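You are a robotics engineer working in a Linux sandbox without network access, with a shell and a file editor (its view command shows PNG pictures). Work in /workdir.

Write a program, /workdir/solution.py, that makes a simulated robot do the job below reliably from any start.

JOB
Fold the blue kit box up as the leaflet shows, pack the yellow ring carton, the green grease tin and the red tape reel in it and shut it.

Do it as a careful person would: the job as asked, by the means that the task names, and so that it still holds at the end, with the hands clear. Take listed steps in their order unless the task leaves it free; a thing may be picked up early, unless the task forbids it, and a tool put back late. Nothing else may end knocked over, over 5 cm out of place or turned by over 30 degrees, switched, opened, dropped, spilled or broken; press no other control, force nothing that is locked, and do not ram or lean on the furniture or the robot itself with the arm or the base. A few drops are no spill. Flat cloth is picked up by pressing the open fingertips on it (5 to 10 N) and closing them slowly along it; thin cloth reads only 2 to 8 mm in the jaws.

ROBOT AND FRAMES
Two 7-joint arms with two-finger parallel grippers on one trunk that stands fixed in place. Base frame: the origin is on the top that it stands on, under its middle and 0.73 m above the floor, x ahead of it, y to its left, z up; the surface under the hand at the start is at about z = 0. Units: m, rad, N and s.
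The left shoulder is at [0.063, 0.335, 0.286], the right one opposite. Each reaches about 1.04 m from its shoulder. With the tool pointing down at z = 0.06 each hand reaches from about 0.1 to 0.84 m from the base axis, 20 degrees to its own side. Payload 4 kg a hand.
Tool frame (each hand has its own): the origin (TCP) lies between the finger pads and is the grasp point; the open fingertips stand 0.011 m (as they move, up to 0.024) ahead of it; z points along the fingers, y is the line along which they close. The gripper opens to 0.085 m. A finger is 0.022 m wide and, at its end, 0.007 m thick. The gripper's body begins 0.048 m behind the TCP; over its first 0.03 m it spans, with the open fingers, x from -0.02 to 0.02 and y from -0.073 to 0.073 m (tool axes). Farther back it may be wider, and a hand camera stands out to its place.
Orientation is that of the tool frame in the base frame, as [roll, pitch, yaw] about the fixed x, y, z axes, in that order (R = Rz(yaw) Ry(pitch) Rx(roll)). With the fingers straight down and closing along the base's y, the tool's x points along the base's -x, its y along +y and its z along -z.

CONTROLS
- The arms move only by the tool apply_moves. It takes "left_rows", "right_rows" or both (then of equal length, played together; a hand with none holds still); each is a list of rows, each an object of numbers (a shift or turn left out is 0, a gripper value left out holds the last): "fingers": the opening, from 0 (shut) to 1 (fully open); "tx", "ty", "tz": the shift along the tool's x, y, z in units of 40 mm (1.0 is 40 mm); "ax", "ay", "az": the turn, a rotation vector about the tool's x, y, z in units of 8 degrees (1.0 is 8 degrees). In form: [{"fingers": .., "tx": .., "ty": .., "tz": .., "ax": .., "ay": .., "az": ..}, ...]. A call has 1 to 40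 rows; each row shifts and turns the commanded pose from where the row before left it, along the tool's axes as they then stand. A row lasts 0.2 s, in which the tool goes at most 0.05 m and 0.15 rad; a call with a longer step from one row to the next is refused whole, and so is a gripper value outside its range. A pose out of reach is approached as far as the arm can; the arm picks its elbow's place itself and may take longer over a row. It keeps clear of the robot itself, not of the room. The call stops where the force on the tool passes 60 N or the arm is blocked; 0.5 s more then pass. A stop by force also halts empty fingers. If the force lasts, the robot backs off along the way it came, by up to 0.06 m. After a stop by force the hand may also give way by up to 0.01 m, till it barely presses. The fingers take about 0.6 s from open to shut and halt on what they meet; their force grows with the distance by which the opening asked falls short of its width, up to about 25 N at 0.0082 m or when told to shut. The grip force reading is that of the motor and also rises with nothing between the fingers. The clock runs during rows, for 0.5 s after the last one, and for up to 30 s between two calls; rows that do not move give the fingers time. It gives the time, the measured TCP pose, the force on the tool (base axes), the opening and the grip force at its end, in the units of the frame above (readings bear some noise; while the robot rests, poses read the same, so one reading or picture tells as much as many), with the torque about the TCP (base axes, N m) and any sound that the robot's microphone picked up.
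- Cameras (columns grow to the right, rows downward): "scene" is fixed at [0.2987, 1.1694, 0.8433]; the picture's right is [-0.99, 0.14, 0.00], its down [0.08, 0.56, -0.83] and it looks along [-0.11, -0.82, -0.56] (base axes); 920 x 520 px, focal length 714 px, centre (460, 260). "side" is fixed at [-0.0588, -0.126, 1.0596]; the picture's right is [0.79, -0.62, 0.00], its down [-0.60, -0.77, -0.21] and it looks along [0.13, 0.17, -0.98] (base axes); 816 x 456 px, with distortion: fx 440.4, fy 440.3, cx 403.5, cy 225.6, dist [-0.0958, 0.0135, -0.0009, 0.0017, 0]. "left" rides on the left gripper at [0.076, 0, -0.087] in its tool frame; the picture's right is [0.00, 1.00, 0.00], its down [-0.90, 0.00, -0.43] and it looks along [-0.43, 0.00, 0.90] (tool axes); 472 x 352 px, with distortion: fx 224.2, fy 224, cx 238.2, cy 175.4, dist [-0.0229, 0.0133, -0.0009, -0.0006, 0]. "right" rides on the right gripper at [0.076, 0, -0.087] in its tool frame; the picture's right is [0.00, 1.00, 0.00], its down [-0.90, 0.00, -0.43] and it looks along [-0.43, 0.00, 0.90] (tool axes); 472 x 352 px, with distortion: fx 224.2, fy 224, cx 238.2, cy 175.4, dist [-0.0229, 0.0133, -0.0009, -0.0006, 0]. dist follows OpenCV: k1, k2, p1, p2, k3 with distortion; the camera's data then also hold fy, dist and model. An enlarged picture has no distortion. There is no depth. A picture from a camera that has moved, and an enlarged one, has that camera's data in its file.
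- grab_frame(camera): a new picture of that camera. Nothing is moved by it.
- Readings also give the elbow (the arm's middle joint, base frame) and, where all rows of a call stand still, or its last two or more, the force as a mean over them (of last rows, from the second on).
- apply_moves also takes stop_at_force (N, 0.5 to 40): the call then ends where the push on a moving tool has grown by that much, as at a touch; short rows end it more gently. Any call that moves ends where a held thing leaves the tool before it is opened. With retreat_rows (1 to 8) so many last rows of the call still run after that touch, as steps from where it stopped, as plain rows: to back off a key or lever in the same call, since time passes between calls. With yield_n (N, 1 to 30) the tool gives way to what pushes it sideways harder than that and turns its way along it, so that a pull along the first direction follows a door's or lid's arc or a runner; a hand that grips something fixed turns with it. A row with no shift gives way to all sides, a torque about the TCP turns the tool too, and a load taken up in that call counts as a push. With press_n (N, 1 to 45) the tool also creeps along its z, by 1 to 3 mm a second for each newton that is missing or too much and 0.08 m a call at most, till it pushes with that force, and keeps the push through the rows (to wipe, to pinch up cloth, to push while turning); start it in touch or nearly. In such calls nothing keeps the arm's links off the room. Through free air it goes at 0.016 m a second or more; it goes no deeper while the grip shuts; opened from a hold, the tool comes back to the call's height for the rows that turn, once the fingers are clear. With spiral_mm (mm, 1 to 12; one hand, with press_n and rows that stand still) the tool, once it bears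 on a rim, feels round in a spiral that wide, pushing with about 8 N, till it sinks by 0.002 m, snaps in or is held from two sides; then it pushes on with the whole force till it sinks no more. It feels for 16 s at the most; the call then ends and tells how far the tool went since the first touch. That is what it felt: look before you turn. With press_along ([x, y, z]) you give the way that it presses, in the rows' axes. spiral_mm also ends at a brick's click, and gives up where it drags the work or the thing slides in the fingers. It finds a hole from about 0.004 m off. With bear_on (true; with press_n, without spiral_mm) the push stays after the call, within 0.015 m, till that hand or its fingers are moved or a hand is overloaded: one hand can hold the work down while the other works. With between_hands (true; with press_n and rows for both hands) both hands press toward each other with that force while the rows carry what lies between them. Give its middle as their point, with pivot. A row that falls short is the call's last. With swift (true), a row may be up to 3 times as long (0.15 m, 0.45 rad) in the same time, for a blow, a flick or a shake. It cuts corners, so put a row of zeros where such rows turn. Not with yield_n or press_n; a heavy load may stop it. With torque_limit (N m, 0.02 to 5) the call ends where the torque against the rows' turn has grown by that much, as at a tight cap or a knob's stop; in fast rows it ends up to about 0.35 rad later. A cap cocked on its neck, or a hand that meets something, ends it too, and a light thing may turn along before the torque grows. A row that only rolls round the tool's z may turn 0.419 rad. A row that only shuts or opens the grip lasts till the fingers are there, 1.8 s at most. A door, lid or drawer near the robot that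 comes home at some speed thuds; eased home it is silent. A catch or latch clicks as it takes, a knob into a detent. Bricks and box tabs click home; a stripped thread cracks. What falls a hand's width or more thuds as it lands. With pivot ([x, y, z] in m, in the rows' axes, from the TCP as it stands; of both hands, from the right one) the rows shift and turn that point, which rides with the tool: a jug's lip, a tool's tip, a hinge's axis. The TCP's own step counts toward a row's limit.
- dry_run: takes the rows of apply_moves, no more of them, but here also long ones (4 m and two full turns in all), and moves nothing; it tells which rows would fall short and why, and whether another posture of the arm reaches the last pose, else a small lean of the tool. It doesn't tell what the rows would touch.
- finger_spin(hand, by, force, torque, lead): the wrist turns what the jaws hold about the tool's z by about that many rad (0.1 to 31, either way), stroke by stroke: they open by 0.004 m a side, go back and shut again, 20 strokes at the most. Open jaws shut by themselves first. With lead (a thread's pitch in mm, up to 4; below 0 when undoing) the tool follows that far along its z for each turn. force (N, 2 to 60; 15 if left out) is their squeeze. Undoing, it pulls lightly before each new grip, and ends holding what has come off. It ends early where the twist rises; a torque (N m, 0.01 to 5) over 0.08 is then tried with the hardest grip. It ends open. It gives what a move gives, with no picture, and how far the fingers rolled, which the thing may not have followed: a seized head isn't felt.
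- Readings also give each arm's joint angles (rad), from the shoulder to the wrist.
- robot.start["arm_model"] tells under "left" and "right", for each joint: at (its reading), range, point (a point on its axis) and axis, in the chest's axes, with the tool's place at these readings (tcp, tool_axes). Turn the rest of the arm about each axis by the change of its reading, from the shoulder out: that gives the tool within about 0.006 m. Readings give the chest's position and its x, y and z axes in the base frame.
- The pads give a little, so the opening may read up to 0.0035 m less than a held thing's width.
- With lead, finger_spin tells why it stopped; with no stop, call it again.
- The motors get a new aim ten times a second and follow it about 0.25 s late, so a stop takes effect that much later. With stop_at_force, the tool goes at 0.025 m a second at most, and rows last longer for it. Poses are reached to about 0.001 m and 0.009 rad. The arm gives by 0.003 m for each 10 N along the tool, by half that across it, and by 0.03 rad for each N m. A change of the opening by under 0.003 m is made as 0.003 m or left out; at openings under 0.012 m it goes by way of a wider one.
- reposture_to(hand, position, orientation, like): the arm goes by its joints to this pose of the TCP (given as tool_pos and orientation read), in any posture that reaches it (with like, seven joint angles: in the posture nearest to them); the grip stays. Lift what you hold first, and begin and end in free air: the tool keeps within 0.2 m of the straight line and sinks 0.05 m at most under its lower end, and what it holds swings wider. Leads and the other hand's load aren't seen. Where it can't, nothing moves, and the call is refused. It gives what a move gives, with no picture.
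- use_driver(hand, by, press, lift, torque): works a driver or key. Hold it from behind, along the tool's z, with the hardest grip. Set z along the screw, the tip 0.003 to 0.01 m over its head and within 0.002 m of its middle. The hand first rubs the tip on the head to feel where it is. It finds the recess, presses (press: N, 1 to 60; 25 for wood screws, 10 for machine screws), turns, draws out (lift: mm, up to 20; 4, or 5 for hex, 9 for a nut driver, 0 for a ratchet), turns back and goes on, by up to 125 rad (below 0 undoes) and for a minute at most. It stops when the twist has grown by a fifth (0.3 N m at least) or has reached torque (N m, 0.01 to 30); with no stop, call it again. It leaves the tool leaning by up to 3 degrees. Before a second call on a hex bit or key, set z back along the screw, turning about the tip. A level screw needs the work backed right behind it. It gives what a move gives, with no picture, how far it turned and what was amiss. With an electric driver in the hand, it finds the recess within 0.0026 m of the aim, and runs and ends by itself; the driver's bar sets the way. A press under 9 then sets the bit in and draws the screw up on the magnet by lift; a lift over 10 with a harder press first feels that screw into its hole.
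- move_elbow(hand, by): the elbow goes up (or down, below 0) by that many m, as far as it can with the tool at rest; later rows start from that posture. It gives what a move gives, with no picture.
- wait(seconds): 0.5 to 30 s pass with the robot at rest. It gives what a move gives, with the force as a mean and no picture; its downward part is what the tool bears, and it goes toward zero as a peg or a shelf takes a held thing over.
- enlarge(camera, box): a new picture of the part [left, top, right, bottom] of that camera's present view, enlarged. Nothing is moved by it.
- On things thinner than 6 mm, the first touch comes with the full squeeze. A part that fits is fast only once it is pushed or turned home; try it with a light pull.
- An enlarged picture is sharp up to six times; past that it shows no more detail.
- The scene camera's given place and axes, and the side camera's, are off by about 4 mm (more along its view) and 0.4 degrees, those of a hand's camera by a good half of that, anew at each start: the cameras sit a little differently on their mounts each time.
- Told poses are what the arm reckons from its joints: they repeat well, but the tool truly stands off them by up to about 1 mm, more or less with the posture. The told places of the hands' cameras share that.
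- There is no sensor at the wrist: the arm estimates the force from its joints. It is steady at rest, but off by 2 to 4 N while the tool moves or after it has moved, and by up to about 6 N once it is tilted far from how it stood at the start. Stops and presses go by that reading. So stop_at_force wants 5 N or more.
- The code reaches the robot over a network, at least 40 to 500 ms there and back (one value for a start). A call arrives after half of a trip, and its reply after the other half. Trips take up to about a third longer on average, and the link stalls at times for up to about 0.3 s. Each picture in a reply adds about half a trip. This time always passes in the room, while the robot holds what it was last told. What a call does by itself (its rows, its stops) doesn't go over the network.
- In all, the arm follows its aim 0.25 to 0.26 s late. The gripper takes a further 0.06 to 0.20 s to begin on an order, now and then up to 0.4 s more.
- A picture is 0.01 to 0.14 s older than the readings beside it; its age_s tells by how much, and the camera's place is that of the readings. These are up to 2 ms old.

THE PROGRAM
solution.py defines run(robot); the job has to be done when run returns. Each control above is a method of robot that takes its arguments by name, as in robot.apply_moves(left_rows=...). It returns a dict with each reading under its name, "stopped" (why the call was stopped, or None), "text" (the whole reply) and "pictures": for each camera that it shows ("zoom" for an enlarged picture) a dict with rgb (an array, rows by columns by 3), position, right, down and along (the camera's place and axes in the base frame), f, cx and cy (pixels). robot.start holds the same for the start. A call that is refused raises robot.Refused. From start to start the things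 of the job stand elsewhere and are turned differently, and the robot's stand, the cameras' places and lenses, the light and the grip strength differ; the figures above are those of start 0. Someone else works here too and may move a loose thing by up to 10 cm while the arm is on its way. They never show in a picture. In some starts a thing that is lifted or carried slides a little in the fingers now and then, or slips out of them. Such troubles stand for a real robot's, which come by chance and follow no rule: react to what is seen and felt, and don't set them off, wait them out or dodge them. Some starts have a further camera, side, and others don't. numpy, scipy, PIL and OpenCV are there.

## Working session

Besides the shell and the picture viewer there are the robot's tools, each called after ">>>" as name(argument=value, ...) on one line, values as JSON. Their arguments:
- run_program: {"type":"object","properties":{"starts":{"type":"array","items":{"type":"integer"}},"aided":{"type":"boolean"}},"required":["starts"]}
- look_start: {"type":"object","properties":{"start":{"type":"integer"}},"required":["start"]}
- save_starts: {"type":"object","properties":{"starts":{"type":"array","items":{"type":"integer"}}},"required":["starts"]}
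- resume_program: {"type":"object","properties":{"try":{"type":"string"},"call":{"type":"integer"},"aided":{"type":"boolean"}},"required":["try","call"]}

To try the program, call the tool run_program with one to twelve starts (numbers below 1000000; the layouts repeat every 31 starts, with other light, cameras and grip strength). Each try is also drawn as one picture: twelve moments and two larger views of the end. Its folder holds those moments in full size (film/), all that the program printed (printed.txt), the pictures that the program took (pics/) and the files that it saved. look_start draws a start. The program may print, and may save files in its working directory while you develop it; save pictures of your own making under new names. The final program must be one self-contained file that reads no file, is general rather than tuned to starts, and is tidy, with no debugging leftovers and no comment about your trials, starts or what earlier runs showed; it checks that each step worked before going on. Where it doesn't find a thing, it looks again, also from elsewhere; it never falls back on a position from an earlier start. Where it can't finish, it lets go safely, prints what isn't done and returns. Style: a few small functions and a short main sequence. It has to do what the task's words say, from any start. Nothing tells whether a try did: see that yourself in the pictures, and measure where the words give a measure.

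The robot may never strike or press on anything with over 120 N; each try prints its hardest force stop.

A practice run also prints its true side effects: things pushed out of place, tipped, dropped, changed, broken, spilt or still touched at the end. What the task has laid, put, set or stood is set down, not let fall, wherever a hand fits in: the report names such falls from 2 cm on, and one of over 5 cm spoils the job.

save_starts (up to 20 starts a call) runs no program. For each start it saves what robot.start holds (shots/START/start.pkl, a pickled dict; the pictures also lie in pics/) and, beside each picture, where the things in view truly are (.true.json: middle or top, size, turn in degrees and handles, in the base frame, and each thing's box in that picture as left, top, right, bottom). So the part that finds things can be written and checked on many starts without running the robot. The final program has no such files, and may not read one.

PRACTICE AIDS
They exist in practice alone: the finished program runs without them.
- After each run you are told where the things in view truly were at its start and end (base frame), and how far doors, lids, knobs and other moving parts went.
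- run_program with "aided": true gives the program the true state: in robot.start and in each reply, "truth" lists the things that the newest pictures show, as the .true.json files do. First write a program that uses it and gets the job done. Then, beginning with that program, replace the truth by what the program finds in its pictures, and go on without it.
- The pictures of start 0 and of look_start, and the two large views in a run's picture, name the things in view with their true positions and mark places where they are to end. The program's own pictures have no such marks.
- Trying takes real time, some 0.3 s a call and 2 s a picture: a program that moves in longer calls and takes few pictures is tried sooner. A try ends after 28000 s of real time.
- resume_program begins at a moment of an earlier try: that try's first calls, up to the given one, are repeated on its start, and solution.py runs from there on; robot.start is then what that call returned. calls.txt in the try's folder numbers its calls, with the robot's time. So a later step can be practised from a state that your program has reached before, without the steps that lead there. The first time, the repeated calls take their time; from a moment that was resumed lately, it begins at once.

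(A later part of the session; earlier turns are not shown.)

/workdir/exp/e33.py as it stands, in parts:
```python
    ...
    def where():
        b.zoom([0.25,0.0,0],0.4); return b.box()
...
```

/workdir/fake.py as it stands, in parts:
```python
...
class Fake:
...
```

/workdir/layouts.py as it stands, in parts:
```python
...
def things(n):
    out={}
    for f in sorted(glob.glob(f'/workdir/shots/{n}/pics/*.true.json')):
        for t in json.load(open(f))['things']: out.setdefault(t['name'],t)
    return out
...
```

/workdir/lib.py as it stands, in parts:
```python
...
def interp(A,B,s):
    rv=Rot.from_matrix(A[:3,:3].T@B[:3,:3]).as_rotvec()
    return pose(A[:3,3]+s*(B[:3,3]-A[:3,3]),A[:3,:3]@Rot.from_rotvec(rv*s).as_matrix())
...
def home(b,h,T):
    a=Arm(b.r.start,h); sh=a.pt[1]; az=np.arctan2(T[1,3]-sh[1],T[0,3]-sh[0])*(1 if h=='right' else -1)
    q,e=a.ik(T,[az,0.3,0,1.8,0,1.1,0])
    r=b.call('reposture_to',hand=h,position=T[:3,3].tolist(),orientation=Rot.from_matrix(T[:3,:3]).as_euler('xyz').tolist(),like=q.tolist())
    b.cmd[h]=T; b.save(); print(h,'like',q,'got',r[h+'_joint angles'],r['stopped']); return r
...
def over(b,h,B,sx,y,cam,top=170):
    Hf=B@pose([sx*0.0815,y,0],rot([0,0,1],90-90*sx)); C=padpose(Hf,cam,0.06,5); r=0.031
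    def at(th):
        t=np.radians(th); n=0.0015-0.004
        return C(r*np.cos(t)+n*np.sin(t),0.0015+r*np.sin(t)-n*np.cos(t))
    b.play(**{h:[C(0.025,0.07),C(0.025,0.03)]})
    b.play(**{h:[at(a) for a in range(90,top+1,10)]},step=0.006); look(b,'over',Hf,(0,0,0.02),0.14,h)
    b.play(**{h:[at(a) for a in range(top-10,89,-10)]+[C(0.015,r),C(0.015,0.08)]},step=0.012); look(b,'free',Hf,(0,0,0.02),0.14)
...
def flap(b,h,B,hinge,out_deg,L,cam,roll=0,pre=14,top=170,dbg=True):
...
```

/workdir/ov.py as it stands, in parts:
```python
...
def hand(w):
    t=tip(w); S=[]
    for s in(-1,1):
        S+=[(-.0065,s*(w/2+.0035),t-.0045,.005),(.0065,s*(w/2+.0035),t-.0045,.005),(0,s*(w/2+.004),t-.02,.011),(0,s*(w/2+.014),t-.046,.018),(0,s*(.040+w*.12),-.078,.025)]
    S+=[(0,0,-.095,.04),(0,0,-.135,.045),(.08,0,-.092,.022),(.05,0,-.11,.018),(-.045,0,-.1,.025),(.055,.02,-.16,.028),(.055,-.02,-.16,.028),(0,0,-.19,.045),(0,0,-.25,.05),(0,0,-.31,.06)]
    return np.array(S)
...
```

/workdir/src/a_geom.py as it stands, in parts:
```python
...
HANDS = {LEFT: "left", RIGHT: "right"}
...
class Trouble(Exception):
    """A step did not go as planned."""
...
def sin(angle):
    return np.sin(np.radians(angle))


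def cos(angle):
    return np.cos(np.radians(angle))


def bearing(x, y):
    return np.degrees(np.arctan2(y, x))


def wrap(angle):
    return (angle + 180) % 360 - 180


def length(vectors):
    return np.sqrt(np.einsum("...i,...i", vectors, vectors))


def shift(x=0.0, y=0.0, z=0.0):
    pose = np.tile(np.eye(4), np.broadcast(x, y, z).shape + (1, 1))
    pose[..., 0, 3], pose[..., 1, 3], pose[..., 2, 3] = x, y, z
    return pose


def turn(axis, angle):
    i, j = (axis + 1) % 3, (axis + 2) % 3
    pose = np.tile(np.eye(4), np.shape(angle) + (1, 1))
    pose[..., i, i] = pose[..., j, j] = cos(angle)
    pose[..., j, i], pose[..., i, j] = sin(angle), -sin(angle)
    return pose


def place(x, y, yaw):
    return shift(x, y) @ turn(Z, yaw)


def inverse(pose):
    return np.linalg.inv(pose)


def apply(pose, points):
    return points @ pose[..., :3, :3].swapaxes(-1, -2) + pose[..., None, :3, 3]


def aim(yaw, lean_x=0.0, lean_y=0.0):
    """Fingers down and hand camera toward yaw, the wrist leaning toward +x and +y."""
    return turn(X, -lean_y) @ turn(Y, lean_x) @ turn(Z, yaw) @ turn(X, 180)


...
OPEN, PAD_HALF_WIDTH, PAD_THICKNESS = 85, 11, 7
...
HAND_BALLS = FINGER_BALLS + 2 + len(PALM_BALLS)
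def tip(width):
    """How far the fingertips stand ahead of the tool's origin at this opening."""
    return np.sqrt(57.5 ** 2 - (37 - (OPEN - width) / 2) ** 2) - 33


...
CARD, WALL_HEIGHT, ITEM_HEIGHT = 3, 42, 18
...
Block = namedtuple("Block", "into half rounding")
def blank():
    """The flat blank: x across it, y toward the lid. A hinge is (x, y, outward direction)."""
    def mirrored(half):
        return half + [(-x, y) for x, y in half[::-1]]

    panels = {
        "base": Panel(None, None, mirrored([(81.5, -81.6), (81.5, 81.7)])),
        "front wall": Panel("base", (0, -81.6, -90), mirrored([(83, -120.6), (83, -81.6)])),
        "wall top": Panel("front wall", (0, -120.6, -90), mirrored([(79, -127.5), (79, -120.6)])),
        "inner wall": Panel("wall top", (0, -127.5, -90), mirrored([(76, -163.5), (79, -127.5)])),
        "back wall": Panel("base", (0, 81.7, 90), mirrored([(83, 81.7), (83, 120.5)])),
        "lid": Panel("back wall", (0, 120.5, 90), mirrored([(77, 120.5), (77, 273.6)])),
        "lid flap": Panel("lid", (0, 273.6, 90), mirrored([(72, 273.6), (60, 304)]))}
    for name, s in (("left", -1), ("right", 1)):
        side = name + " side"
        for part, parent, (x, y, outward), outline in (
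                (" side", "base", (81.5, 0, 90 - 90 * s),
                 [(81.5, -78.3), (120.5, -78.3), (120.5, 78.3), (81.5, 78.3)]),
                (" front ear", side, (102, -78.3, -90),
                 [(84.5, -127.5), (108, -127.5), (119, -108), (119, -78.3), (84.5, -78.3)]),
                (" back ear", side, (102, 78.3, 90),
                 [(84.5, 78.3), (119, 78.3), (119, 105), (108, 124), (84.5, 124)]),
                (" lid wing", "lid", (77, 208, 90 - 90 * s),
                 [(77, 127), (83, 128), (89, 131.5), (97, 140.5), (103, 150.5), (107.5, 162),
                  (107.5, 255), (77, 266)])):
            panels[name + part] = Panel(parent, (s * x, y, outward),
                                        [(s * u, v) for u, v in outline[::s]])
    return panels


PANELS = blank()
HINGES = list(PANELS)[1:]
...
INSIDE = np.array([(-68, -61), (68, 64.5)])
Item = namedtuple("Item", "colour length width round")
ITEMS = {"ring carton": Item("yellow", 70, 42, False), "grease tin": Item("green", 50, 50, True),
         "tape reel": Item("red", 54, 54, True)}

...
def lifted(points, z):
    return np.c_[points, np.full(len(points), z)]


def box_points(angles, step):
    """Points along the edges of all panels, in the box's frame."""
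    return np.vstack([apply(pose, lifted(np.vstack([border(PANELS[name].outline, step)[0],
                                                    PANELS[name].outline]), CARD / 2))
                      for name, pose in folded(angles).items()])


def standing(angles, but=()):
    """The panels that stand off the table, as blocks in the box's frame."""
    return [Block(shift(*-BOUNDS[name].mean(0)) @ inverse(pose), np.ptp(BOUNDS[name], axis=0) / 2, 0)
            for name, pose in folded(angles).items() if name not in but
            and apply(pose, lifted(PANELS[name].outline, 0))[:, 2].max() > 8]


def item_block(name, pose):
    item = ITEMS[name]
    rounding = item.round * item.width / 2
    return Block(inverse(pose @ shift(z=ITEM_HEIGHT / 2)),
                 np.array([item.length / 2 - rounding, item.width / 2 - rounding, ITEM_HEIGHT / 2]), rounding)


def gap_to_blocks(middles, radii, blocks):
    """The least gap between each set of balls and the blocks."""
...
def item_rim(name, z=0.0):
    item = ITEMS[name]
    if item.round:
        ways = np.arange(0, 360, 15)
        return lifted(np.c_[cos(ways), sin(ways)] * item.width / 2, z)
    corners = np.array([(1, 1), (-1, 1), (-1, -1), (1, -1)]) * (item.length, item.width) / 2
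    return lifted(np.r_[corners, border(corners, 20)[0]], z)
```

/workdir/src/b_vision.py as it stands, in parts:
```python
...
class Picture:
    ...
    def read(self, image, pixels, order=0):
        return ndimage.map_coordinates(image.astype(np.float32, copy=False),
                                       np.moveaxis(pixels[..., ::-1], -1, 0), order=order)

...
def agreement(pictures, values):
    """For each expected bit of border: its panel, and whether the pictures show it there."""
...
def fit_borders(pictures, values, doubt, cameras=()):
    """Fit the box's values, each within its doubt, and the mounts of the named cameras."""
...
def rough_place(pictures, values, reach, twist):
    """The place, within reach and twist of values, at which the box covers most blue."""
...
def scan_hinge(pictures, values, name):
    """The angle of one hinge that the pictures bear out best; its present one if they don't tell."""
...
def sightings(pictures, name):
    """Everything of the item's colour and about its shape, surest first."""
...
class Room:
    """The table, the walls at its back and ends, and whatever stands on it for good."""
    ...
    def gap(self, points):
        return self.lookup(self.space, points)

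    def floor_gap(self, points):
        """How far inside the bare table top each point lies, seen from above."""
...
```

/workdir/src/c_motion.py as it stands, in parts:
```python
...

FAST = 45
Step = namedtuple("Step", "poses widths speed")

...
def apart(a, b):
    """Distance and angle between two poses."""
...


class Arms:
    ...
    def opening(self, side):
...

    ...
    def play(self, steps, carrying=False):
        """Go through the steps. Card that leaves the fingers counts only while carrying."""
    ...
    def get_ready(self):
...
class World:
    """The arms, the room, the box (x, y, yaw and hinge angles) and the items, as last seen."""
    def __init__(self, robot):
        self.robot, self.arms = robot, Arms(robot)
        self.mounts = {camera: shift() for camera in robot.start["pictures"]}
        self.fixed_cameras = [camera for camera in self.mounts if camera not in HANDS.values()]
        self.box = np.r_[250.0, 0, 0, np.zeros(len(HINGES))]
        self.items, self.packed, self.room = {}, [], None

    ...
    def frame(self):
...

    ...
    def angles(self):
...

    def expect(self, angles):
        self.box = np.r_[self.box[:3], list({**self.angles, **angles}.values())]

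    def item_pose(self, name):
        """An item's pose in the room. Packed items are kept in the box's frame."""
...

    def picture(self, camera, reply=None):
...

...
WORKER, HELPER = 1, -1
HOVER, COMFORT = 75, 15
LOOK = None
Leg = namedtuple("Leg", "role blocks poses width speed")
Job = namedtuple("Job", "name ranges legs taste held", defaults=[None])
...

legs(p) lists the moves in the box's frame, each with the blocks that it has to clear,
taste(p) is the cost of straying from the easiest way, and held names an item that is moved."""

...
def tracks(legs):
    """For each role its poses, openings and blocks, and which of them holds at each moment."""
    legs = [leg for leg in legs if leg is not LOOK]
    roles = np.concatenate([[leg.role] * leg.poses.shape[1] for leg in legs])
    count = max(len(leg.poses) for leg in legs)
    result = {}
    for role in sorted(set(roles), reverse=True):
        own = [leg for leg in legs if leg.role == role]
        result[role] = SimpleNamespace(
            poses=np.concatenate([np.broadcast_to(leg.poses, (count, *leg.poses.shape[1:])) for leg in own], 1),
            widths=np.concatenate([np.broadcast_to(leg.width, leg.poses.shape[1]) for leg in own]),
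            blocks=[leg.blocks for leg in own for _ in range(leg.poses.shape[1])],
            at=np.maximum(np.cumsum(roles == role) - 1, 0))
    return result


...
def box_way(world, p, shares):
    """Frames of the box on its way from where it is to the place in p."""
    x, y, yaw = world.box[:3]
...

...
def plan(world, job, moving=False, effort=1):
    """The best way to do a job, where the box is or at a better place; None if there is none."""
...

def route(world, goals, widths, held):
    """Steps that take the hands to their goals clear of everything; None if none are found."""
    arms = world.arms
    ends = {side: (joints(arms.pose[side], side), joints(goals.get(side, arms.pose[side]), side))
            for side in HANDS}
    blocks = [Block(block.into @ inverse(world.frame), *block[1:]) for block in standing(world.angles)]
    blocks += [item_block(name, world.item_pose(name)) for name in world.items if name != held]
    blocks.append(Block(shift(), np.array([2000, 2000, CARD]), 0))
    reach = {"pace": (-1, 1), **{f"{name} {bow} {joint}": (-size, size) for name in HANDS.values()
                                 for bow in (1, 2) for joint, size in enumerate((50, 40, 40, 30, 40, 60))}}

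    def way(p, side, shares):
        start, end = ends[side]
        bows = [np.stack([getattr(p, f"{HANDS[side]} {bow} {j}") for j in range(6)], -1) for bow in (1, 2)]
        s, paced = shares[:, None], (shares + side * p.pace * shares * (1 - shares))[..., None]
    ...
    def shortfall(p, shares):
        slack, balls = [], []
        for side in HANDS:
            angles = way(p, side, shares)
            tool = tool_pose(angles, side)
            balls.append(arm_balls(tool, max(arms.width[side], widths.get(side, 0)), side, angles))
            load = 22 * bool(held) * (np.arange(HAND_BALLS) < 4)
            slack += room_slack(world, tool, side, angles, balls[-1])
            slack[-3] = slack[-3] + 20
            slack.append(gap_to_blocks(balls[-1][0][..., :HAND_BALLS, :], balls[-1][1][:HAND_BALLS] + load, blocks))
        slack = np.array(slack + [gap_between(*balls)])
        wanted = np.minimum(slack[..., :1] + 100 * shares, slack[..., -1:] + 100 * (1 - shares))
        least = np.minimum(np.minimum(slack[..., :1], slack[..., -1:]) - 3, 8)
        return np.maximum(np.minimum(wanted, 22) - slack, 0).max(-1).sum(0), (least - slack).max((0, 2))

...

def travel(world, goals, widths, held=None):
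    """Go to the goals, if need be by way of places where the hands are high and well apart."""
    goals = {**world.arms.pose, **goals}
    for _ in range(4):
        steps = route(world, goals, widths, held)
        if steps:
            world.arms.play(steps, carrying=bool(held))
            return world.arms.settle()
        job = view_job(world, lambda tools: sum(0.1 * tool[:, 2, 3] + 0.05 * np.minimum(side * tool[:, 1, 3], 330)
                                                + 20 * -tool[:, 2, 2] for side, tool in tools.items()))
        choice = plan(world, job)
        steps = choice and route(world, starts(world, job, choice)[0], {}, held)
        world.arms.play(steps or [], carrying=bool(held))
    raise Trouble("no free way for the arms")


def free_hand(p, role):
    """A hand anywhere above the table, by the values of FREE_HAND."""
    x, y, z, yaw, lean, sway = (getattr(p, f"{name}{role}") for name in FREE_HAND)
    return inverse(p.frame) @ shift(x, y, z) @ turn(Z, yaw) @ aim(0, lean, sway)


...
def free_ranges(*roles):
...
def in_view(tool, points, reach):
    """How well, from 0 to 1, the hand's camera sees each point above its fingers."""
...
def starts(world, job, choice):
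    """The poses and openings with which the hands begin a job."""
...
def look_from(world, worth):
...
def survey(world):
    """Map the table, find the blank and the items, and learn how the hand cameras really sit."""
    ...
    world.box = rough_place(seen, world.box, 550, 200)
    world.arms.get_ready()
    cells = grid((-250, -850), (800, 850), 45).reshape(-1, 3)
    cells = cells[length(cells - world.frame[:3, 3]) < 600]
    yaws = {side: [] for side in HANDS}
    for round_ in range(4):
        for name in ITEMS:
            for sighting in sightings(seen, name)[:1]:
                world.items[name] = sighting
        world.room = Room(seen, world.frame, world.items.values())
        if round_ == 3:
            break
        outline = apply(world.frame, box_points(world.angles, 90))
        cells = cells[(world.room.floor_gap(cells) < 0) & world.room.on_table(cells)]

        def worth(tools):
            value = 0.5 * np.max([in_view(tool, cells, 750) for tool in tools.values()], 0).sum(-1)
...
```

```bash
cd /workdir; cat > src/d_jobs.py <<'E'


# ---------------------------------------------------------------- folding

OUTER, INNER = 1, -1
SIDES = ["left side", "right side"]
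EARS = [name for name in HINGES if name.endswith("ear")]
WINGS = [name for name in HINGES if name.endswith("wing")]
ROLLED = ["front wall", "wall top", "inner wall"]
LID_LENGTH, WALL_LENGTH = 153.1, 39


def carried_by(names):
    """These panels and all that hang on them."""
    children = [name for name in HINGES if PANELS[name].parent in names]
    return [*names, *carried_by(children)] if children else list(names)


def swept(world, *states):
    """Blocks for the box as it is, and as it will be with its hinges in each of these states."""
    blocks = standing(world.angles)
    for state in states:
        blocks += standing({**world.angles, **state}, set(PANELS) - set(carried_by(state)))
    return blocks


def pointing(p, name):
    """A hand's direction by its yaw, its lean toward its camera and its sway across that."""
    return turn(Z, getattr(p, name + "_yaw")) @ aim(0, getattr(p, name + "_lean"), getattr(p, name + "_sway"))


def pointing_ranges(name, lean, sway):
    return {name + "_yaw": (-200, 200), name + "_lean": (-lean, lean), name + "_sway": (-sway, sway)}


def shut_fingers(x, y, z, direction):
    """The pose with the shut fingertips over x and y, and their lowest corner at z."""
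    rise = PAD_HALF_WIDTH * abs(direction[..., 2, 0]) + PAD_THICKNESS * abs(direction[..., 2, 1])
    return shift(x, y, z + rise) @ direction @ shift(z=-tip(0))


def stroke(p, hinge, blocks, speed, points, width, tilt, pad=OUTER):
    """The worker straddles a hinge, and the end of one pad's face follows (outward, up) points."""
    x, z, width, tilt = np.broadcast_arrays(*np.transpose(points), width, tilt)
    poses = (place(*hinge) @ shift(x, p.along, z + PAD_HALF_WIDTH * abs(sin(p.roll)))
             @ aim(90 * p.camera, tilt, p.roll) @ shift(0, -pad * p.camera * width / 2, -tip(width)))
    return Leg(WORKER, blocks, poses, width, speed)


def stroke_ranges(along, roll):
    return {"camera": [-1, 1], "along": (-along, along), "roll": (-roll, roll)}


def in_line(p, hinge):
    """The cost of pushing out of line with the hand that holds, and of a rolled hand."""
    offset = (p.hold_y - hinge[1]) * cos(hinge[2]) - (p.hold_x - hinge[0]) * sin(hinge[2]) - p.along
    return (offset / 22) ** 2 + (p.roll / 9) ** 2 + (p.along / 40) ** 2


def held_down(name, spot, force, blocks, ranges, work, taste, outcome):
    """A job for the worker, during which the helper presses the card down within spot."""
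    def legs(p):
        def helper(z, speed):
            return Leg(HELPER, blocks, shut_fingers(p.hold_x, p.hold_y, z, pointing(p, "hold")), 0, speed)

        hover, *rest = work(p)
        return [helper(HOVER, FAST), hover, partial(still_there, frame=p.frame), helper(14, FAST),
                helper(CARD - force / ARM_STIFFNESS, 5), *rest, helper(10, 8), helper(HOVER, FAST),
                partial(observe, expected=outcome)]

    return Job(name, {"hold_x": spot[0], "hold_y": spot[1], **pointing_ranges("hold", 30, 18), **ranges},
               legs, lambda p: taste(p) + (p.hold_lean / 25) ** 2 + (p.hold_sway / 11) ** 2)


def flap_job(world, name, failures):
    """Fold a side, a wing or the lid's flap. Card springs back, so it is bent well over."""
    hinge, angle = PANELS[name].hinge, world.angles[name]
    size, along, spot = ((39, 45, ((-45, 45), (-65, 65))) if name in SIDES else
                         (30.5, 25, ((-40, 40), (150, 255))) if name in WINGS else
                         (30.4, 35, ((-55, 55), (165, 245))))
    eared = any(world.angles[ear] > 30 for ear in carried_by([name])[1:])
    top = 93 if name == "lid flap" else 99 if eared else 170
    squeeze = (17 if name in SIDES else 14) + 2 * min(failures, 2)
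    blocks = standing(world.angles, but=carried_by([name]))

    def work(p):
        go = partial(stroke, p, hinge, blocks, width=45, tilt=5)
        if angle < 15:
            a = np.arange(5, 46, 5)
            legs = [go(FAST, [(size + 8, HOVER)]), go(FAST, [(size + 8, 12)]),
                    go(5, [(size + 8, 2), (size + 8, -1.5), (size - squeeze, -1.5)]),
                    go(6, np.c_[size * cos(a) - squeeze * (1 - a / 190), 0.85 * size * sin(a) - 1]),
                    go(12, [(size + 6, 20), (size + 6, 0)])]
            a = np.arange(15, 91, 15)
        else:
            a = np.linspace(np.clip(angle - 25, 15, 60), 90, 6)
            x, z = size * cos(a[0]) + 9, max(0, size * sin(a[0]) - 9)
            legs = [go(FAST, [(x, HOVER)]), go(25, [(x, z + 10)]), go(8, [(x, z)])]
        legs.append(go(8, np.c_[size * cos(a) - 2, np.maximum(size * sin(a) - 9, 0)]))
        a, radius = np.linspace(90, top, 2 + (top - 90) // 10), size - 9
        arc = np.c_[radius * cos(a) - 2 * sin(a), 1.5 + radius * sin(a) + 2 * cos(a)]
        widths = np.interp(a, (97, 132), (45, 22))
        return legs + [go(6, arc[1:], width=widths[1:]),
                       go(15, [*arc[-2::-2], (14, radius), (14, 45)], width=widths[-1]),
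                       go(FAST, [(14, HOVER)], width=widths[-1])]

    return held_down(f"fold the {name}", spot, 39 if angle < 15 else 25,
                     swept(world, {name: 90}, {name: (90 + top) / 2}, {name: top}),
                     stroke_ranges(along, 18), work, partial(in_line, hinge=hinge),
                     {name: 51 if name == "lid flap" else 88})


def ear_job(world, name):
    """Shut fingers sweep an ear round into the box, then set its side upright again."""
    side = PANELS[name].parent
    sx, sy = np.sign(PANELS[name].hinge[:2])
    blocks = standing(world.angles, but=[name, side])

    def work(p):
        direction = pointing(p, "push")

        def against(speed, x, y, z, nx, ny, gap):
            """The fingers stand this gap off upright card that faces (nx, ny) at x and y."""
            across = [direction[..., 0, i] * nx + direction[..., 1, i] * ny for i in (X, Y, Z)]
            reach = (CARD / 2 + gap + PAD_HALF_WIDTH * abs(across[X]) + 10 * abs(across[Y])
                     + np.maximum(across[Z], 0) * np.maximum(WALL_LENGTH - z, 0))
            poses = shift(x + reach * nx, y + reach * ny, z) @ direction @ shift(z=-tip(0))
            return Leg(WORKER, blocks, poses, 0, speed)

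        def ear(speed, a, z=10, gap=0):
            a = np.array(a)
            return against(speed, sx * (82 - 34 * sin(a)), sy * (78.3 + 34 * cos(a)), np.array(z),
                           sx * cos(a), sy * sin(a), gap)

        def wall(speed, z, gap):
            return against(speed, sx * 81.5, sy * 50, np.array(z), sx, 0, np.array(gap))

        return [ear(FAST, -45, HOVER, 14), ear(FAST, -45, gap=14), ear(12, range(-45, 91, 15)),
                ear(12, np.linspace(100, 168, 7)), ear(15, 168, (10, 45, 58), 12),
                wall(FAST, (58, 28), 18), wall(8, 28, (-4.5, -4.5)), wall(15, 28, 14), wall(FAST, HOVER, 14)]

    def taste(p):
        return (p.push_lean / 10) ** 2 + (p.push_sway / 8) ** 2 + (np.hypot(p.hold_x, p.hold_y) / 60) ** 2

    return held_down(f"fold the {name}", ((-55, 55), (-75, 75)), 24, swept(world, {name: 90}, {name: 140}),
                     pointing_ranges("push", 20, 15), work, taste, {name: 86, side: 88})


def front_job(world):
    """Raise the front wall, roll it over the ears and pinch it until its tabs click home."""
    hinge = PANELS["front wall"].hinge
    blocks = standing(world.angles, but=ROLLED + EARS)

    def work(p):
        go = partial(stroke, p, hinge, blocks, width=60, tilt=4)
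        a = np.arange(5, 41, 5)
        legs = [go(FAST, [(90, HOVER)]), go(FAST, [(90, 12)]), go(5, [(90, 2), (90, -1.5), (72, -1.5)]),
                go(6, np.c_[29 + 43 * cos(a) - np.minimum(a / 15, 1), 38 * sin(a) - 1]),
                go(12, [(90, 25), (90, 0)]),
                go(8, [(79, 0), (76.5, 10), (70.5, 22), (62, 34), (52.5, 44), (42, 53)]),
                go(8, [(25, 63), (7, 68), (-10, 67), (-25, 63)], width=(60, 50, 40, 30)),
                go(8, [(-30, 58), (-32, 50), (-33, 40)], width=30),
                go(6, [(-33, 40)], width=(22, 14, 6, 0, 0)),
                go(6, [(-30, 46)], width=(0, 8, 16, 24, 32, 42, 42), tilt=-6, pad=INNER)]
        legs += [go(4, [(x, z)], width=width, tilt=tilt, pad=INNER) for x, z, width, tilt in (
            (-30, 44, 42, 8), (-30, 39, 40, 8), (-30, 36, 34, 8), (-29, 29, 31, 4), (-25, 24, 26, 2),
            (-27, 15, 28, 0), (-26, 8, 27, 0), (-20, 9, 21, 0), (-15, 10, 16, 0))]
        legs += [go(4, [(-8, 10)] * 2, width=9, tilt=tilt, pad=INNER)._replace(width=0)
                 for tilt in (0, 8, -8, 4, -8, 4, -8, 0)]
        return legs + [go(6, [(-15, 15)] * 2, width=22, tilt=0, pad=INNER),
                       go(30, [(-15, HOVER + 15)], width=22, tilt=0, pad=INNER)]

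    return held_down("fold the front wall", ((-55, 55), (-10, 70)), 39, standing(world.angles),
                     stroke_ranges(10, 15), work, partial(in_line, hinge=hinge), dict.fromkeys(ROLLED, 90))


def lift_job(world):
    """Swing the lid up by its flap, so that it stays off the table for a finger to get behind it."""
    hinge = PANELS["back wall"].hinge
    blocks = standing(world.angles, but=carried_by(["back wall"]))

    def work(p):
        def swing(speed, a, tilt, width, out=0, back=0):
            a, radius = np.array(a), LID_LENGTH + WALL_LENGTH
            poses = (place(*hinge) @ shift(radius * cos(a) + out, p.along, CARD / 2 + radius * sin(a))
                     @ aim(90 * p.camera, -np.array(tilt), p.roll) @ shift(z=-32 - np.array(back)))
            return Leg(WORKER, blocks, poses, width, speed)

        up = np.arange(5, 86, 5)
        return [swing(FAST, 0, 0, 50, 10, HOVER - 10), swing(FAST, 0, 0, 50, 10, 20), swing(8, 0, 0, 50, 10),
                swing(8, [0] * 4, 0, np.array([35, 20, 3, 0]), np.array([7, 4, 0, 0])), swing(8, 0, 0, 0),
                swing(25, up, up / 4, 0), swing(35, (75, 60, 45, 30), 21, 0), swing(8, (30, 30), 21, 50),
                swing(FAST, 30, 21, 50, back=60)]

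    return held_down("raise the lid", ((-50, 50), (-50, 30)), 22,
                     swept(world, {"back wall": 45}, {"back wall": 85, "lid flap": 30}),
                     stroke_ranges(35, 15), work, lambda p: 0.3 * in_line(p, hinge) + (p.roll / 10) ** 2,
                     {"back wall": 30, "lid": 0})


def close_job(world):
    """The worker tips the lid over from behind; the helper steadies the box and tucks the flap in."""
    hinge = PANELS["back wall"].hinge
    wall, lid = world.angles["back wall"], world.angles["lid"]
    now, tipped = standing(world.angles), standing({**world.angles, "back wall": 90, "lid": 50})

    def way(angle):
        return np.stack([cos(angle), sin(angle)], -1)

    def legs(p):
        def edge(role, speed, points, lean, blocks=()):
            """The shut fingertips' edge that faces the lid follows (backward, up) points."""
            along, roll, flip = (getattr(p, f"{name}{role}") for name in ("along", "roll", "flip"))
            x, z = np.transpose(points)
            poses = (place(*hinge) @ shift(x, along, z) @ aim(90 - 90 * role, role * np.array(lean), roll)
                     @ shift(PAD_HALF_WIDTH) @ turn(Z, flip) @ shift(z=-tip(0)))
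            return Leg(role, blocks, poses, 0, speed)

        def behind_lid(walls, lids, lean=25, gap=0):
            slope = np.add(walls, lids)
            corner = (0, CARD / 2) + WALL_LENGTH * way(walls) + 154.5 * way(slope) + CARD / 2 * way(slope - 90)
            return corner - 20 * way(np.maximum(slope, 90 - lean)) + gap * way(-lean)

        def on_flap(slopes, bends, radius=17, gap=0):
            ahead = 180 - np.array(slopes) + bends
            return ((0, 40.3) + LID_LENGTH * way(180 - np.array(slopes)) + radius * way(ahead)
                    + (CARD / 2 + gap) * way(ahead - 90))

        def on_front(depth):
            return (-157.4, 45.4) + depth * way(-65)

        push, steady = partial(edge, WORKER), partial(edge, HELPER)
        start, walls = behind_lid(wall, lid, gap=35), np.linspace(wall, 90, 13)
        bent = max(lid, 10)
        lids = np.interp(np.arange(13), (0, 5), (lid, bent))
        return [steady(FAST, [on_front(-50)], 25, now), push(FAST, [start + (0, 70)], 25, now),
                partial(still_there, frame=p.frame),
                steady(FAST, [on_front(-8)], 25), steady(4, [on_front(5)], 25),
                push(FAST, [start], 25), push(8, [behind_lid(wall, lid, gap=-2)], 25),
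                push(20, behind_lid(walls[:6], lids[:6], gap=-2), 25),
                push(20, behind_lid(walls[6:], lids[6:]), 25),
                push(20, behind_lid(90, np.linspace(bent, 50, 9)), 25),
                steady(5, [on_front(-5)], 25), steady(FAST, [on_front(-35) - (30, 0)], 25, tipped),
                push(15, behind_lid(90, np.array([53, 56, 59, 62]), 28), 28),
                steady(FAST, [on_flap(28, 51, 60) + (0, 40), on_flap(28, 51, gap=15)], 28),
                steady(6, on_flap((28, 25, 22), 52), 28),
                push(FAST, [behind_lid(90, 62, 28) + 30 * way(62), (15, 100), (15, 20)], (28, 15, 15)),
                push(6, [(2, 20)], 15),
                steady(5, on_flap((19, 16, 16, 16, 16, 16, 16), (53, 56, 66, 76, 86, 96, 106)), (24, 20, *[18] * 5)),
                steady(5, on_flap((12, 8), (102, 98)), (16, 15)),
                steady(5, [on_flap(8, 98) + (-15, 5)], 15),
                steady(FAST, [on_flap(8, 98) + (-15, 35), (-116, 87)], (15, 10)),
                steady(6, [(-116, 43)], 10), steady(6, [(-116, 62)], 10),
                push(FAST, [(20, 20), (30, 110)], 15), steady(FAST, [(-140, 130)], 10),
                partial(observe, expected={"back wall": 90, "lid": 89, "lid flap": 90})]

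    def taste(p):
        return sum((getattr(p, f"along{role}") / 20) ** 2 + (getattr(p, f"roll{role}") / 9) ** 2
                   for role in (WORKER, HELPER))

    return Job("shut the lid", {f"{name}{role}": span for role in (WORKER, HELPER) for name, span in (
        ("along", (-35, 35)), ("roll", (-20, 20)), ("flip", [0, 180]))}, legs, taste)


# ---------------------------------------------------------------- moving the box and the items

SLOTS = {"ring carton": (0, 39), "grease tin": (-32, -22), "tape reel": (32, -22)}


def watching(p, points):
    """The cost of an idle helper that does not have these points of the box's frame in view."""
    return 4 * (1 - in_view(free_hand(p, HELPER)[:, 0], points, 420).mean(-1, keepdims=True))


def carry_job(world, target):
    """Pinch a raised side and slide the box along the way to the target, as far as the arm goes."""
    raised = [np.sign(PANELS[name].hinge[0]) for name in SIDES if 70 < world.angles[name] < 105]
    frames = inverse(world.frame) @ box_way(world, target, np.linspace(0, 1, 4))[0]
    blocks = standing(world.angles)
    passing = [Block(into @ inverse(frame), half + 20, 0) for into, half, _ in blocks for frame in frames]

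    def legs(p):
        slope = np.where(p.wall < 0, *(world.angles[name] for name in SIDES))
        grip = (place(81.5 * p.wall, 0, 90 - 90 * p.wall) @ shift(15 * cos(slope), p.along, 16)
                @ aim(90 * p.camera, 90 - slope, p.roll) @ shift(z=-tip(0)))
        way = inverse(p.frame) @ box_way(world, target, p.share * np.linspace(0, 1, 13))
        above = shift(z=16 - HOVER)
        return [Leg(HELPER, passing, free_hand(p, HELPER), OPEN, FAST), Leg(WORKER, blocks, grip @ above, 30, FAST),
                partial(still_there, frame=p.frame), Leg(WORKER, (), grip, 30, 25),
                Leg(WORKER, (), grip.repeat(3, 1), 0, 25), Leg(WORKER, (), way[:, 1:] @ grip, 0, 20),
                Leg(WORKER, (), (way[:, -1:] @ grip).repeat(2, 1), 26, 25),
                Leg(WORKER, (), way[:, -1:] @ grip @ above, 26, FAST),
                partial(observe, moved_to=(p.frame @ way)[0, -1])]

    def taste(p):
        arrival = (inverse(p.frame) @ box_way(world, target, p.share))[:, 0]
        return (25 * (1 - p.share) + (p.roll / 10) ** 2 + (p.along / 35) ** 2
                + watching(p, apply(arrival, box_points(world.angles, 200)[::6])))

    return Job("move the box", {"wall": raised, "share": (0.25, 1), **stroke_ranges(45, 20),
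                                **free_ranges(HELPER)}, legs, taste)


def item_job(world, name, title, ranges, goal, taste, packing):
    """Pick an item up and set it down at goal(p), a pose in the box's frame."""
    item = ITEMS[name]
    blocks = standing(world.angles) + [item_block(other, inverse(world.frame) @ world.item_pose(other))
                                       for other in world.packed]
    distant = [Block(into, half + 20, rounding) for into, half, rounding in blocks]
    wide, firm, loose = min(item.width + 30, OPEN), item.width - 7, item.width + 7

    def legs(p):
        grip = (shift(z=4 + PAD_HALF_WIDTH * abs(sin(p.lean))) @ turn(Z, p.grip_yaw) @ aim(0, p.lean)
                @ shift(z=-tip(item.width)))
        source, target = inverse(p.frame) @ world.item_pose(name), goal(p)

        def at(pose, heights, width, speed):
            return Leg(WORKER, blocks, pose @ shift(z=np.array(heights)) @ grip, width, speed)

        return [Leg(HELPER, distant, free_hand(p, HELPER), OPEN, FAST), at(source, HOVER, wide, FAST),
                partial(item_still_there, name=name), at(source, 22, wide, FAST), at(source, 0, wide, 10),
                at(source, (0, 0, 0), firm, 10), partial(take_hold, name=name),
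                at(source, (10, HOVER), firm, 25), at(target, HOVER, firm, FREE_WAY),
                partial(still_there, frame=p.frame), at(target, 12, firm, 20), at(target, -0.5, firm, 4),
                partial(put_down, name=name, pose=target[0, 0], packing=packing),
                at(target, (-0.5, -0.5), loose, 4), at(target, (20, HOVER), loose, 20),
                partial(item_in_place, name=name)]

    turning = (-200, 200) if item.round else [0, 180]
    return Job(title, {"grip_yaw": turning, "put_yaw": turning, "lean": (-35, 35), **ranges, **free_ranges(HELPER)},
               legs, lambda p: taste(p) + (p.lean / 15) ** 2 + watching(p, lifted(INSIDE, CARD)), name)


def pack_job(world, name):
    others = [item_block(other, place(*world.items[other][:3])) for other in world.packed]
    slot = np.array(SLOTS[name])

    def goal(p):
        return shift(z=CARD) @ place(p.x, p.y, p.put_yaw)

    def taste(p):
        rim = apply(goal(p), item_rim(name))
        spare = np.minimum(np.minimum(rim[..., :2] - INSIDE[0], INSIDE[1] - rim[..., :2]).min((-1, -2)),
                           gap_to_blocks(rim, 0, others) - 6)
        return 3 * np.maximum(-spare, 0) + (np.hypot(p.x - slot[0], p.y - slot[1]) / 5) ** 2 / (1 + 9 * len(others))

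    return item_job(world, name, f"pack the {name}", {"x": (-45, 45), "y": (-40, 45)}, goal, taste, True)


def aside_job(world, name, frames):
    """Put an item down on bare table, well away from the box at each of these frames."""
    outline = apply(frames, box_points(world.angles, 60)).reshape(-1, 3)[:, :2]
    others = np.array([world.item_pose(other)[:2, 3] for other in world.items if other != name])

    def taste(p):
        spot = np.c_[p.x, p.y]
        near_box, near_item = (length(spot[:, None] - points).min(1) for points in (outline, others))
        spare = np.min([world.room.floor_gap(lifted(spot, 0)) - 50, world.room.gap(lifted(spot, 60)) - 60,
                        near_box - 70, near_item - 90], 0)
        return (2 * np.maximum(-spare, 0) + 0.1 * np.maximum(130 - near_box, 0)
                + 0.01 * length(spot - frames[-1, :2, 3]))[:, None]

    return item_job(world, name, f"set the {name} aside", {"x": (-100, 750), "y": (-750, 750)},
                    lambda p: inverse(p.frame) @ place(p.x, p.y, p.put_yaw), taste, False)
E
python3 - <<'E'
s=open('/workdir/src/c_motion.py').read()
s=s.replace('''HOVER, COMFORT = 75, 15
LOOK = None
''','''HOVER, COMFORT, FREE_WAY = 75, 15, None
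''')
s=s.replace('''legs(p) lists the moves in the box's frame, each with the blocks that it has to clear,
taste(p) is the cost of straying from the easiest way, and held names an item that is moved."""''','''legs(p) lists the moves in the box's frame, each with the blocks that it has to clear, and
between them the checks to make. taste(p) is the cost of straying from the easiest way, and
held names an item that is moved."""''')
s=s.replace("legs = [leg for leg in legs if leg is not LOOK]","legs = [leg for leg in legs if isinstance(leg, Leg)]")
s=s.replace("FAST = 45\n","FAST, ARM_STIFFNESS = 45, 2.6\n")
s=s.replace("self.items, self.packed, self.room = {}, [], None","self.items, self.packed, self.held, self.room = {}, [], None, None")
open('/workdir/src/c_motion.py','w').write(s)
E
```

```text
(no output)
```

```bash
cd /workdir; cat > src/e_main.py <<'E'


# ---------------------------------------------------------------- checking

def fit_box(pictures, values, unsure):
    """The box's values as these pictures show them, and the share of its borders that agree."""
    doubt = np.r_[8, 8, 3, [8 if name in unsure else 4 if angle > 3 else 0.3
                            for name, angle in zip(HINGES, values[3:])]]
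    values, _ = fit_borders(pictures, values, doubt)
    for name in unsure:
        angle = scan_hinge(pictures, values, name)
        if angle != values[3 + HINGES.index(name)]:
            values[3 + HINGES.index(name)] = angle
            values, _ = fit_borders(pictures, values, doubt)
    _, found = agreement(pictures, values)
    return values, found.sum() / (len(found) + 15)


def locate_box(world, pictures, unsure=()):
    """Bring the box up to date, searching round about if it is not where it was thought to be."""
    values, share = fit_box(pictures, world.box, unsure)
    if share < 0.6:
        values, share = max((values, share), fit_box(pictures, rough_place(pictures, world.box, 130, 40), unsure),
                            key=lambda fit: fit[1])
    if share > 0.45:
        world.box = values
    return share > 0.45


def locate_item(world, pictures, name, reach=130):
    """Bring an item up to date from the surest sighting within reach of where it was."""
    pose = world.item_pose(name)
    for seen in sightings(pictures, name):
        distance = length(pose[:2, 3] - seen[:2])
        if distance < reach and (seen.doubt < 4 or distance < 20):
            old_yaw = bearing(pose[0, 0], pose[1, 0])
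            pose = place(seen.x, seen.y, old_yaw + wrap(2 * (seen.yaw - old_yaw)) / 2 * (not ITEMS[name].round))
            world.put(name, pose)
            return True
    return False


def look_at(world, points, turn_away=True):
    """Pictures of these points from new places."""
    old = dict(world.arms.pose)

    def worth(tools):
        return sum(30 * in_view(tool, points, 400).mean(-1) - 8 * turn_away * tool[:, :2, 0] @ old[side][:2, 0]
                   for side, tool in tools.items())

    return look_from(world, worth)


def observe(world, expected=(), moved_to=None):
    """See what has become of the box, from other places too if the first look does not tell."""
    world.expect(dict(expected), moved_to)
    pictures = world.pictures()
    for _ in range(3):
        if locate_box(world, pictures, list(expected)):
            for name in set(world.items) - set(world.packed) - {world.held}:
                locate_item(world, pictures, name)
            return
        pictures = look_at(world, apply(world.frame, box_points(world.angles, 120)))
        world.box = rough_place(pictures + world.pictures(world.fixed_cameras), world.box, 200, 50)
    raise Trouble("the box is not to be seen")


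def still_there(world, frame):
    if not locate_box(world, world.pictures()):
        raise Trouble("the box is not where it was")
    distance, angle = apart(np.reshape(frame, (4, 4)), world.frame)
    if distance > 15 or angle > 5:
        raise Trouble("the box has moved")


def item_still_there(world, name):
    if not locate_item(world, world.pictures([HANDS[world.worker]]), name, 18):
        raise Trouble(f"the {name} is not where it was")


def take_hold(world, name):
    if not -5.5 < world.arms.opening(world.worker) - ITEMS[name].width < 4:
        raise Trouble(f"the {name} is not in the fingers")
    world.held = name


def put_down(world, name, pose, packing):
    take_hold(world, name)
    world.held = None
    world.packed += [name] * packing
    world.put(name, world.frame @ pose)


def item_in_place(world, name):
    pictures = world.pictures()
    locate_box(world, pictures)
    if not locate_item(world, pictures, name, 30):
        world.packed = [other for other in world.packed if other != name]
        raise Trouble(f"the {name} is not where it was put")


# ---------------------------------------------------------------- doing the work

def perform(world, job, choice):
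    """Go through a job's legs. After each check they are laid out anew by what it showed."""
    arms, side = world.arms, int(choice.side[0, 0])
    world.worker = side
    travel(world, *starts(world, job, choice))
    legs, steps = job.legs(choice), []
    for index in range(len(legs)):
        leg = legs[index]
        if isinstance(leg, Leg) and leg.speed is not FREE_WAY:
            hand, poses = side * leg.role, world.frame @ leg.poses[0]
            steps += [Step({hand: pose}, {hand: width}, leg.speed)
                      for pose, width in zip(poses, np.broadcast_to(leg.width, len(poses)))]
            steps.append(steps[-1])
            continue
        arms.play(steps, carrying=bool(world.held))
        steps = []
        if isinstance(leg, Leg):
            travel(world, {side * leg.role: world.frame @ leg.poses[0, 0]}, {})
        else:
            leg(world)
            choice.frame = world.frame[None, None]
            legs = job.legs(choice)


def arrange(world, jobs):
    """One of the jobs and a way to do it, after moving the box or an item where that is needed."""
    for effort in (1, 1, 2, 2, 3, 3, 4, 4):
        options = [(job, plan(world, job, effort=effort)) for job in jobs]
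        if not any(choice and choice.cost < CONTENT for _, choice in options):
            options += [(job, plan(world, job, moving=True, effort=effort + 1)) for job in jobs]
        options = [(job, choice) for job, choice in options if choice]
        if not options:
            continue
        job, choice = min(options, key=lambda option: option[1].cost + MOVING * hasattr(option[1], "dx"))
        if choice.in_the_way:
            first = aside_job(world, choice.in_the_way[0], np.array([world.frame, choice.frame[0, 0]]))
        elif hasattr(choice, "dx"):
            first = carry_job(world, choice)
        else:
            return job, choice
        way = plan(world, first, effort=effort + 1)
        if way and not way.in_the_way:
            perform(world, first, way)
    raise Trouble(f"no way was found to {jobs[0].name}")


CONTENT, MOVING = 22, 8


def next_jobs(world, failures):
    """The jobs that may come next in the leaflet's order, going by how the box now stands."""
    angles = world.angles
    if min(angles[name] for name in ROLLED) < 75:
        return ([flap_job(world, name, failures) for name in SIDES if angles[name] < 78]
                or [ear_job(world, name) for name in EARS if angles[name] < 70] or [front_job(world)])
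    if angles["back wall"] < 18:
        return ([flap_job(world, name, failures) for name in WINGS if angles[name] < 75]
                or [flap_job(world, "lid flap", failures) if angles["lid flap"] < 35 else lift_job(world)])
    return ([pack_job(world, name) for name in ITEMS if name not in world.packed][:1]
            or [close_job(world)] * (angles["lid"] < 80))


def run(robot):
    world = World(robot)
    survey(world)
    for _ in range(30):
        jobs = next_jobs(world, 0)
        if not jobs:
            return
        perform(world, *arrange(world, jobs))
E
python3 - <<'E'
s=open('/workdir/src/c_motion.py').read()
s=s.replace('''    def expect(self, angles):
        self.box = np.r_[self.box[:3], list({**self.angles, **angles}.values())]
''','''    def expect(self, angles, frame=None):
        spot = self.box[:3] if frame is None else spot_of(frame)
        self.box = np.r_[spot, list({**self.angles, **angles}.values())]

    def put(self, name, pose):
        self.items[name] = spot_of(inverse(self.frame) @ pose if name in self.packed else pose)
''')
s=s.replace("self.items, self.packed, self.held, self.room = {}, [], None, None","self.items, self.packed = {}, []\n        self.room = self.worker = self.held = None")
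s=s.replace("def route(world, goals, widths, held):","def route(world, goals, widths):")
s=s.replace("def travel(world, goals, widths, held=None):","def travel(world, goals, widths):")
s=s.replace("route(world, goals, widths, held)","route(world, goals, widths)").replace("[0], {}, held)","[0], {})")
s=s.replace("carrying=bool(held)","carrying=bool(world.held)").replace("if name != held]","if name != world.held]")
s=s.replace("load = 22 * bool(held) * (np.arange(HAND_BALLS) < 4)","load = 22 * (bool(world.held) and side == world.worker) * (np.arange(HAND_BALLS) < 4)")
s=s.replace("world.items[name] = sighting","world.items[name] = sighting[:3]")
open('/workdir/src/c_motion.py','w').write(s)
s=open('/workdir/src/a_geom.py').read()
s=s.replace('''def inverse(pose):''','''def spot_of(pose):
    """The x, y and yaw of a pose."""
    return pose[0, 3], pose[1, 3], bearing(pose[0, 0], pose[1, 0])


def inverse(pose):''')
open('/workdir/src/a_geom.py','w').write(s)
E
cat > t4.py <<'E'
# offline run of the planner on a layout, with perfect sight
import sys,os,glob
os.environ['OMP_NUM_THREADS']=os.environ['OPENBLAS_NUM_THREADS']='1'
exec(''.join(open(f).read() for f in sorted(glob.glob('src/[a-e]_*.py'))+['src/dev.py']))
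from fake import Fake
from layouts import things
def make(n):
    f=Fake(n,globals()); w=World(f); T=things(n); b=T['blue kit box']
    w.box[:3]=b['centre'][0]*1000,b['centre'][1]*1000,b['yaw']
    for k,it in ITEMS.items():
        t=T.get(it.colour+' '+k) or {'centre':[-.0,-.55],'yaw':0}; w.items[k]=(t['centre'][0]*1000,t['centre'][1]*1000,t['yaw'])
    seen=[w.picture(c,f.start) for c in w.mounts]
    l=T.get('leaflet') or {'centre':{10:[-.30,.2],26:[-.34,-.2]}[n],'yaw':90}
    L=place(l['centre'][0]*1000,l['centre'][1]*1000,l['yaw'])
    global from_above
    real=from_above; of=Room.find_table
    def find(s):
        global from_above
        of(s)
        if n not in (10,26):
            q=apply(inverse(s.frame@L*1 if False else s.frame),L[None,:3,3])[0]
        from_above=lambda pics,c,P:~((abs(apply(inverse(L),P)[...,:2])<(225,108)).all(-1))
    Room.find_table=find; w.room=Room(seen,w.frame,w.items.values()); Room.find_table=of; from_above=real
    w.arms.get_ready(); return f,w
def observe(world,expected=(),moved_to=None): world.expect(dict(expected),moved_to)
def still_there(world,frame): pass
def item_still_there(world,name): pass
def item_in_place(world,name): pass
def take_hold(world,name): world.held=name
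op=perform
def perform(world,job,c):
    t=world.robot.t; op(world,job,c)
    short=''.join(x[0] for x in job.name.split()[2:]) if job.name.startswith('fold') else job.name.split()[0]
    out.append(f"{short}:{'RL'[int(c.side[0,0])>0]}{c.cost:.0f}/{c.slack:.0f}"+(f"{world.box[:3].round().astype(int).tolist()}" if short=='move' else ''))
    if V: print('  ',out[-1],f'{world.robot.t-t:.0f}s',{k:round(float(v[0,0]),1) for k,v in vars(c).items() if np.shape(v)==(1,1)})
V='-v' in sys.argv
if __name__=='__main__':
  for n in [int(a) for a in sys.argv[1:] if a!='-v']:
    f,w=make(n); out=[]; t0=time.process_time()
    try:
        for _ in range(30):
            jobs=next_jobs(w,0)
            if not jobs: break
            perform(w,*arrange(w,jobs))
    except Trouble as e: out.append('TROUBLE '+str(e))
    except ValueError as e:
        if V: raise
        out.append('ERR '+str(e)[:40])
    print(n,f'sim {f.t:.0f} cpu {time.process_time()-t0:.0f}',' '.join(out),flush=True)
E
python3 t4.py -v 8
```

```text
   ls:R10/3 23s {'side': -1.0, 'hold_x': 41.0, 'hold_y': 34.9, 'hold_yaw': 82.2, 'hold_lean': 8.6, 'hold_sway': -6.6, 'camera': 1.0, 'along': 0.4, 'roll': -2.0}
   move:L3/15[267, 78, 178] 13s {'side': 1.0, 'wall': -1.0, 'share': 0.9, 'camera': -1.0, 'along': -2.4, 'roll': 1.2, 'x-1': 325.0, 'y-1': -107.9, 'z-1': 185.7, 'yaw-1': 8.4, 'lean-1': 11.9, 'sway-1': -23.2}
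   rs:L8/5 22s {'side': 1.0, 'hold_x': -36.9, 'hold_y': -49.9, 'hold_yaw': -154.3, 'hold_lean': 15.1, 'hold_sway': -1.3, 'camera': 1.0, 'along': -9.5, 'roll': 8.2}
   rfe:R7/1 22s {'side': -1.0, 'hold_x': -30.9, 'hold_y': -74.9, 'hold_yaw': -163.9, 'hold_lean': 29.3, 'hold_sway': 9.5, 'push_yaw': -65.2, 'push_lean': -10.6, 'push_sway': 0.4}
   move:R1/19[296, 139, 169] 10s {'side': -1.0, 'wall': 1.0, 'share': 1.0, 'camera': -1.0, 'along': -0.3, 'roll': 0.2, 'x-1': 347.7, 'y-1': 119.8, 'z-1': 176.5, 'yaw-1': -16.1, 'lean-1': 13.7, 'sway-1': 13.1}
   rbe:R1/13 17s {'side': -1.0, 'hold_x': -10.5, 'hold_y': -38.5, 'hold_yaw': 194.4, 'hold_lean': 16.0, 'hold_sway': 2.6, 'push_yaw': -72.7, 'push_lean': 0.1, 'push_sway': -0.6}
   lfe:L5/0 19s {'side': 1.0, 'hold_x': 30.3, 'hold_y': 27.3, 'hold_yaw': -74.1, 'hold_lean': -3.0, 'hold_sway': 1.4, 'push_yaw': -91.8, 'push_lean': 18.5, 'push_sway': 0.1}
   move:R1/15[274, 140, 157] 12s {'side': -1.0, 'wall': 1.0, 'share': 1.0, 'camera': -1.0, 'along': -0.4, 'roll': -0.1, 'x-1': 303.1, 'y-1': 59.4, 'z-1': 202.2, 'yaw-1': -3.3, 'lean-1': 8.9, 'sway-1': 5.2}
   lbe:R4/13 21s {'side': -1.0, 'hold_x': 12.6, 'hold_y': -54.1, 'hold_yaw': -40.4, 'hold_lean': 3.4, 'hold_sway': -9.9, 'push_yaw': -25.9, 'push_lean': 0.7, 'push_sway': 1.6}
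   fw:L4/5 40s {'side': 1.0, 'hold_x': 7.0, 'hold_y': 69.6, 'hold_yaw': 199.9, 'hold_lean': -8.6, 'hold_sway': -4.0, 'camera': -1.0, 'along': 8.2, 'roll': -4.1}
   llw:R7/8 23s {'side': -1.0, 'hold_x': 25.3, 'hold_y': 188.7, 'hold_yaw': -106.2, 'hold_lean': 29.9, 'hold_sway': -0.8, 'camera': -1.0, 'along': -16.4, 'roll': -1.8}
   move:R2/19[292, 109, 168] 14s {'side': -1.0, 'wall': 1.0, 'share': 1.0, 'camera': -1.0, 'along': -1.5, 'roll': -0.8, 'x-1': 335.7, 'y-1': 52.9, 'z-1': 240.0, 'yaw-1': 7.4, 'lean-1': 16.4, 'sway-1': 18.4}
   rlw:R5/12 21s {'side': -1.0, 'hold_x': -25.3, 'hold_y': 244.7, 'hold_yaw': -189.4, 'hold_lean': 29.1, 'hold_sway': 0.9, 'camera': -1.0, 'along': 12.8, 'roll': -5.0}
   lf:R7/11 21s {'side': -1.0, 'hold_x': 19.3, 'hold_y': 165.1, 'hold_yaw': 69.7, 'hold_lean': -20.6, 'hold_sway': -1.0, 'camera': 1.0, 'along': 2.8, 'roll': 14.5}
   raise:R2/15 17s {'side': -1.0, 'hold_x': -26.8, 'hold_y': -27.3, 'hold_yaw': 104.9, 'hold_lean': -19.0, 'hold_sway': 5.8, 'camera': 1.0, 'along': 29.1, 'roll': 8.2}
   pack:R2/13 25s {'side': -1.0, 'grip_yaw': 0.0, 'put_yaw': 0.0, 'lean': 4.1, 'x': 0.7, 'y': 38.3, 'x-1': 367.0, 'y-1': 203.0, 'z-1': 295.7, 'yaw-1': -98.0, 'lean-1': -15.4, 'sway-1': -14.2}
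   pack:R6/8 26s {'side': -1.0, 'grip_yaw': -156.8, 'put_yaw': -174.3, 'lean': 28.9, 'x': -31.0, 'y': -28.0, 'x-1': 292.6, 'y-1': 303.6, 'z-1': 149.1, 'yaw-1': 29.2, 'lean-1': 28.1, 'sway-1': 12.5}
   pack:L12/0 23s {'side': 1.0, 'grip_yaw': -28.3, 'put_yaw': 165.6, 'lean': 25.0, 'x': 35.0, 'y': -28.7, 'x-1': 400.2, 'y-1': -109.1, 'z-1': 330.2, 'yaw-1': 64.4, 'lean-1': -23.4, 'sway-1': 18.2}Traceback (most recent call last):
  File "/workdir/t4.py", line 42, in <module>
    jobs=next_jobs(w,0)
  File "<string>", line 1643, in next_jobs
TypeError: can't multiply sequence by non-int of type 'numpy.bool'
```

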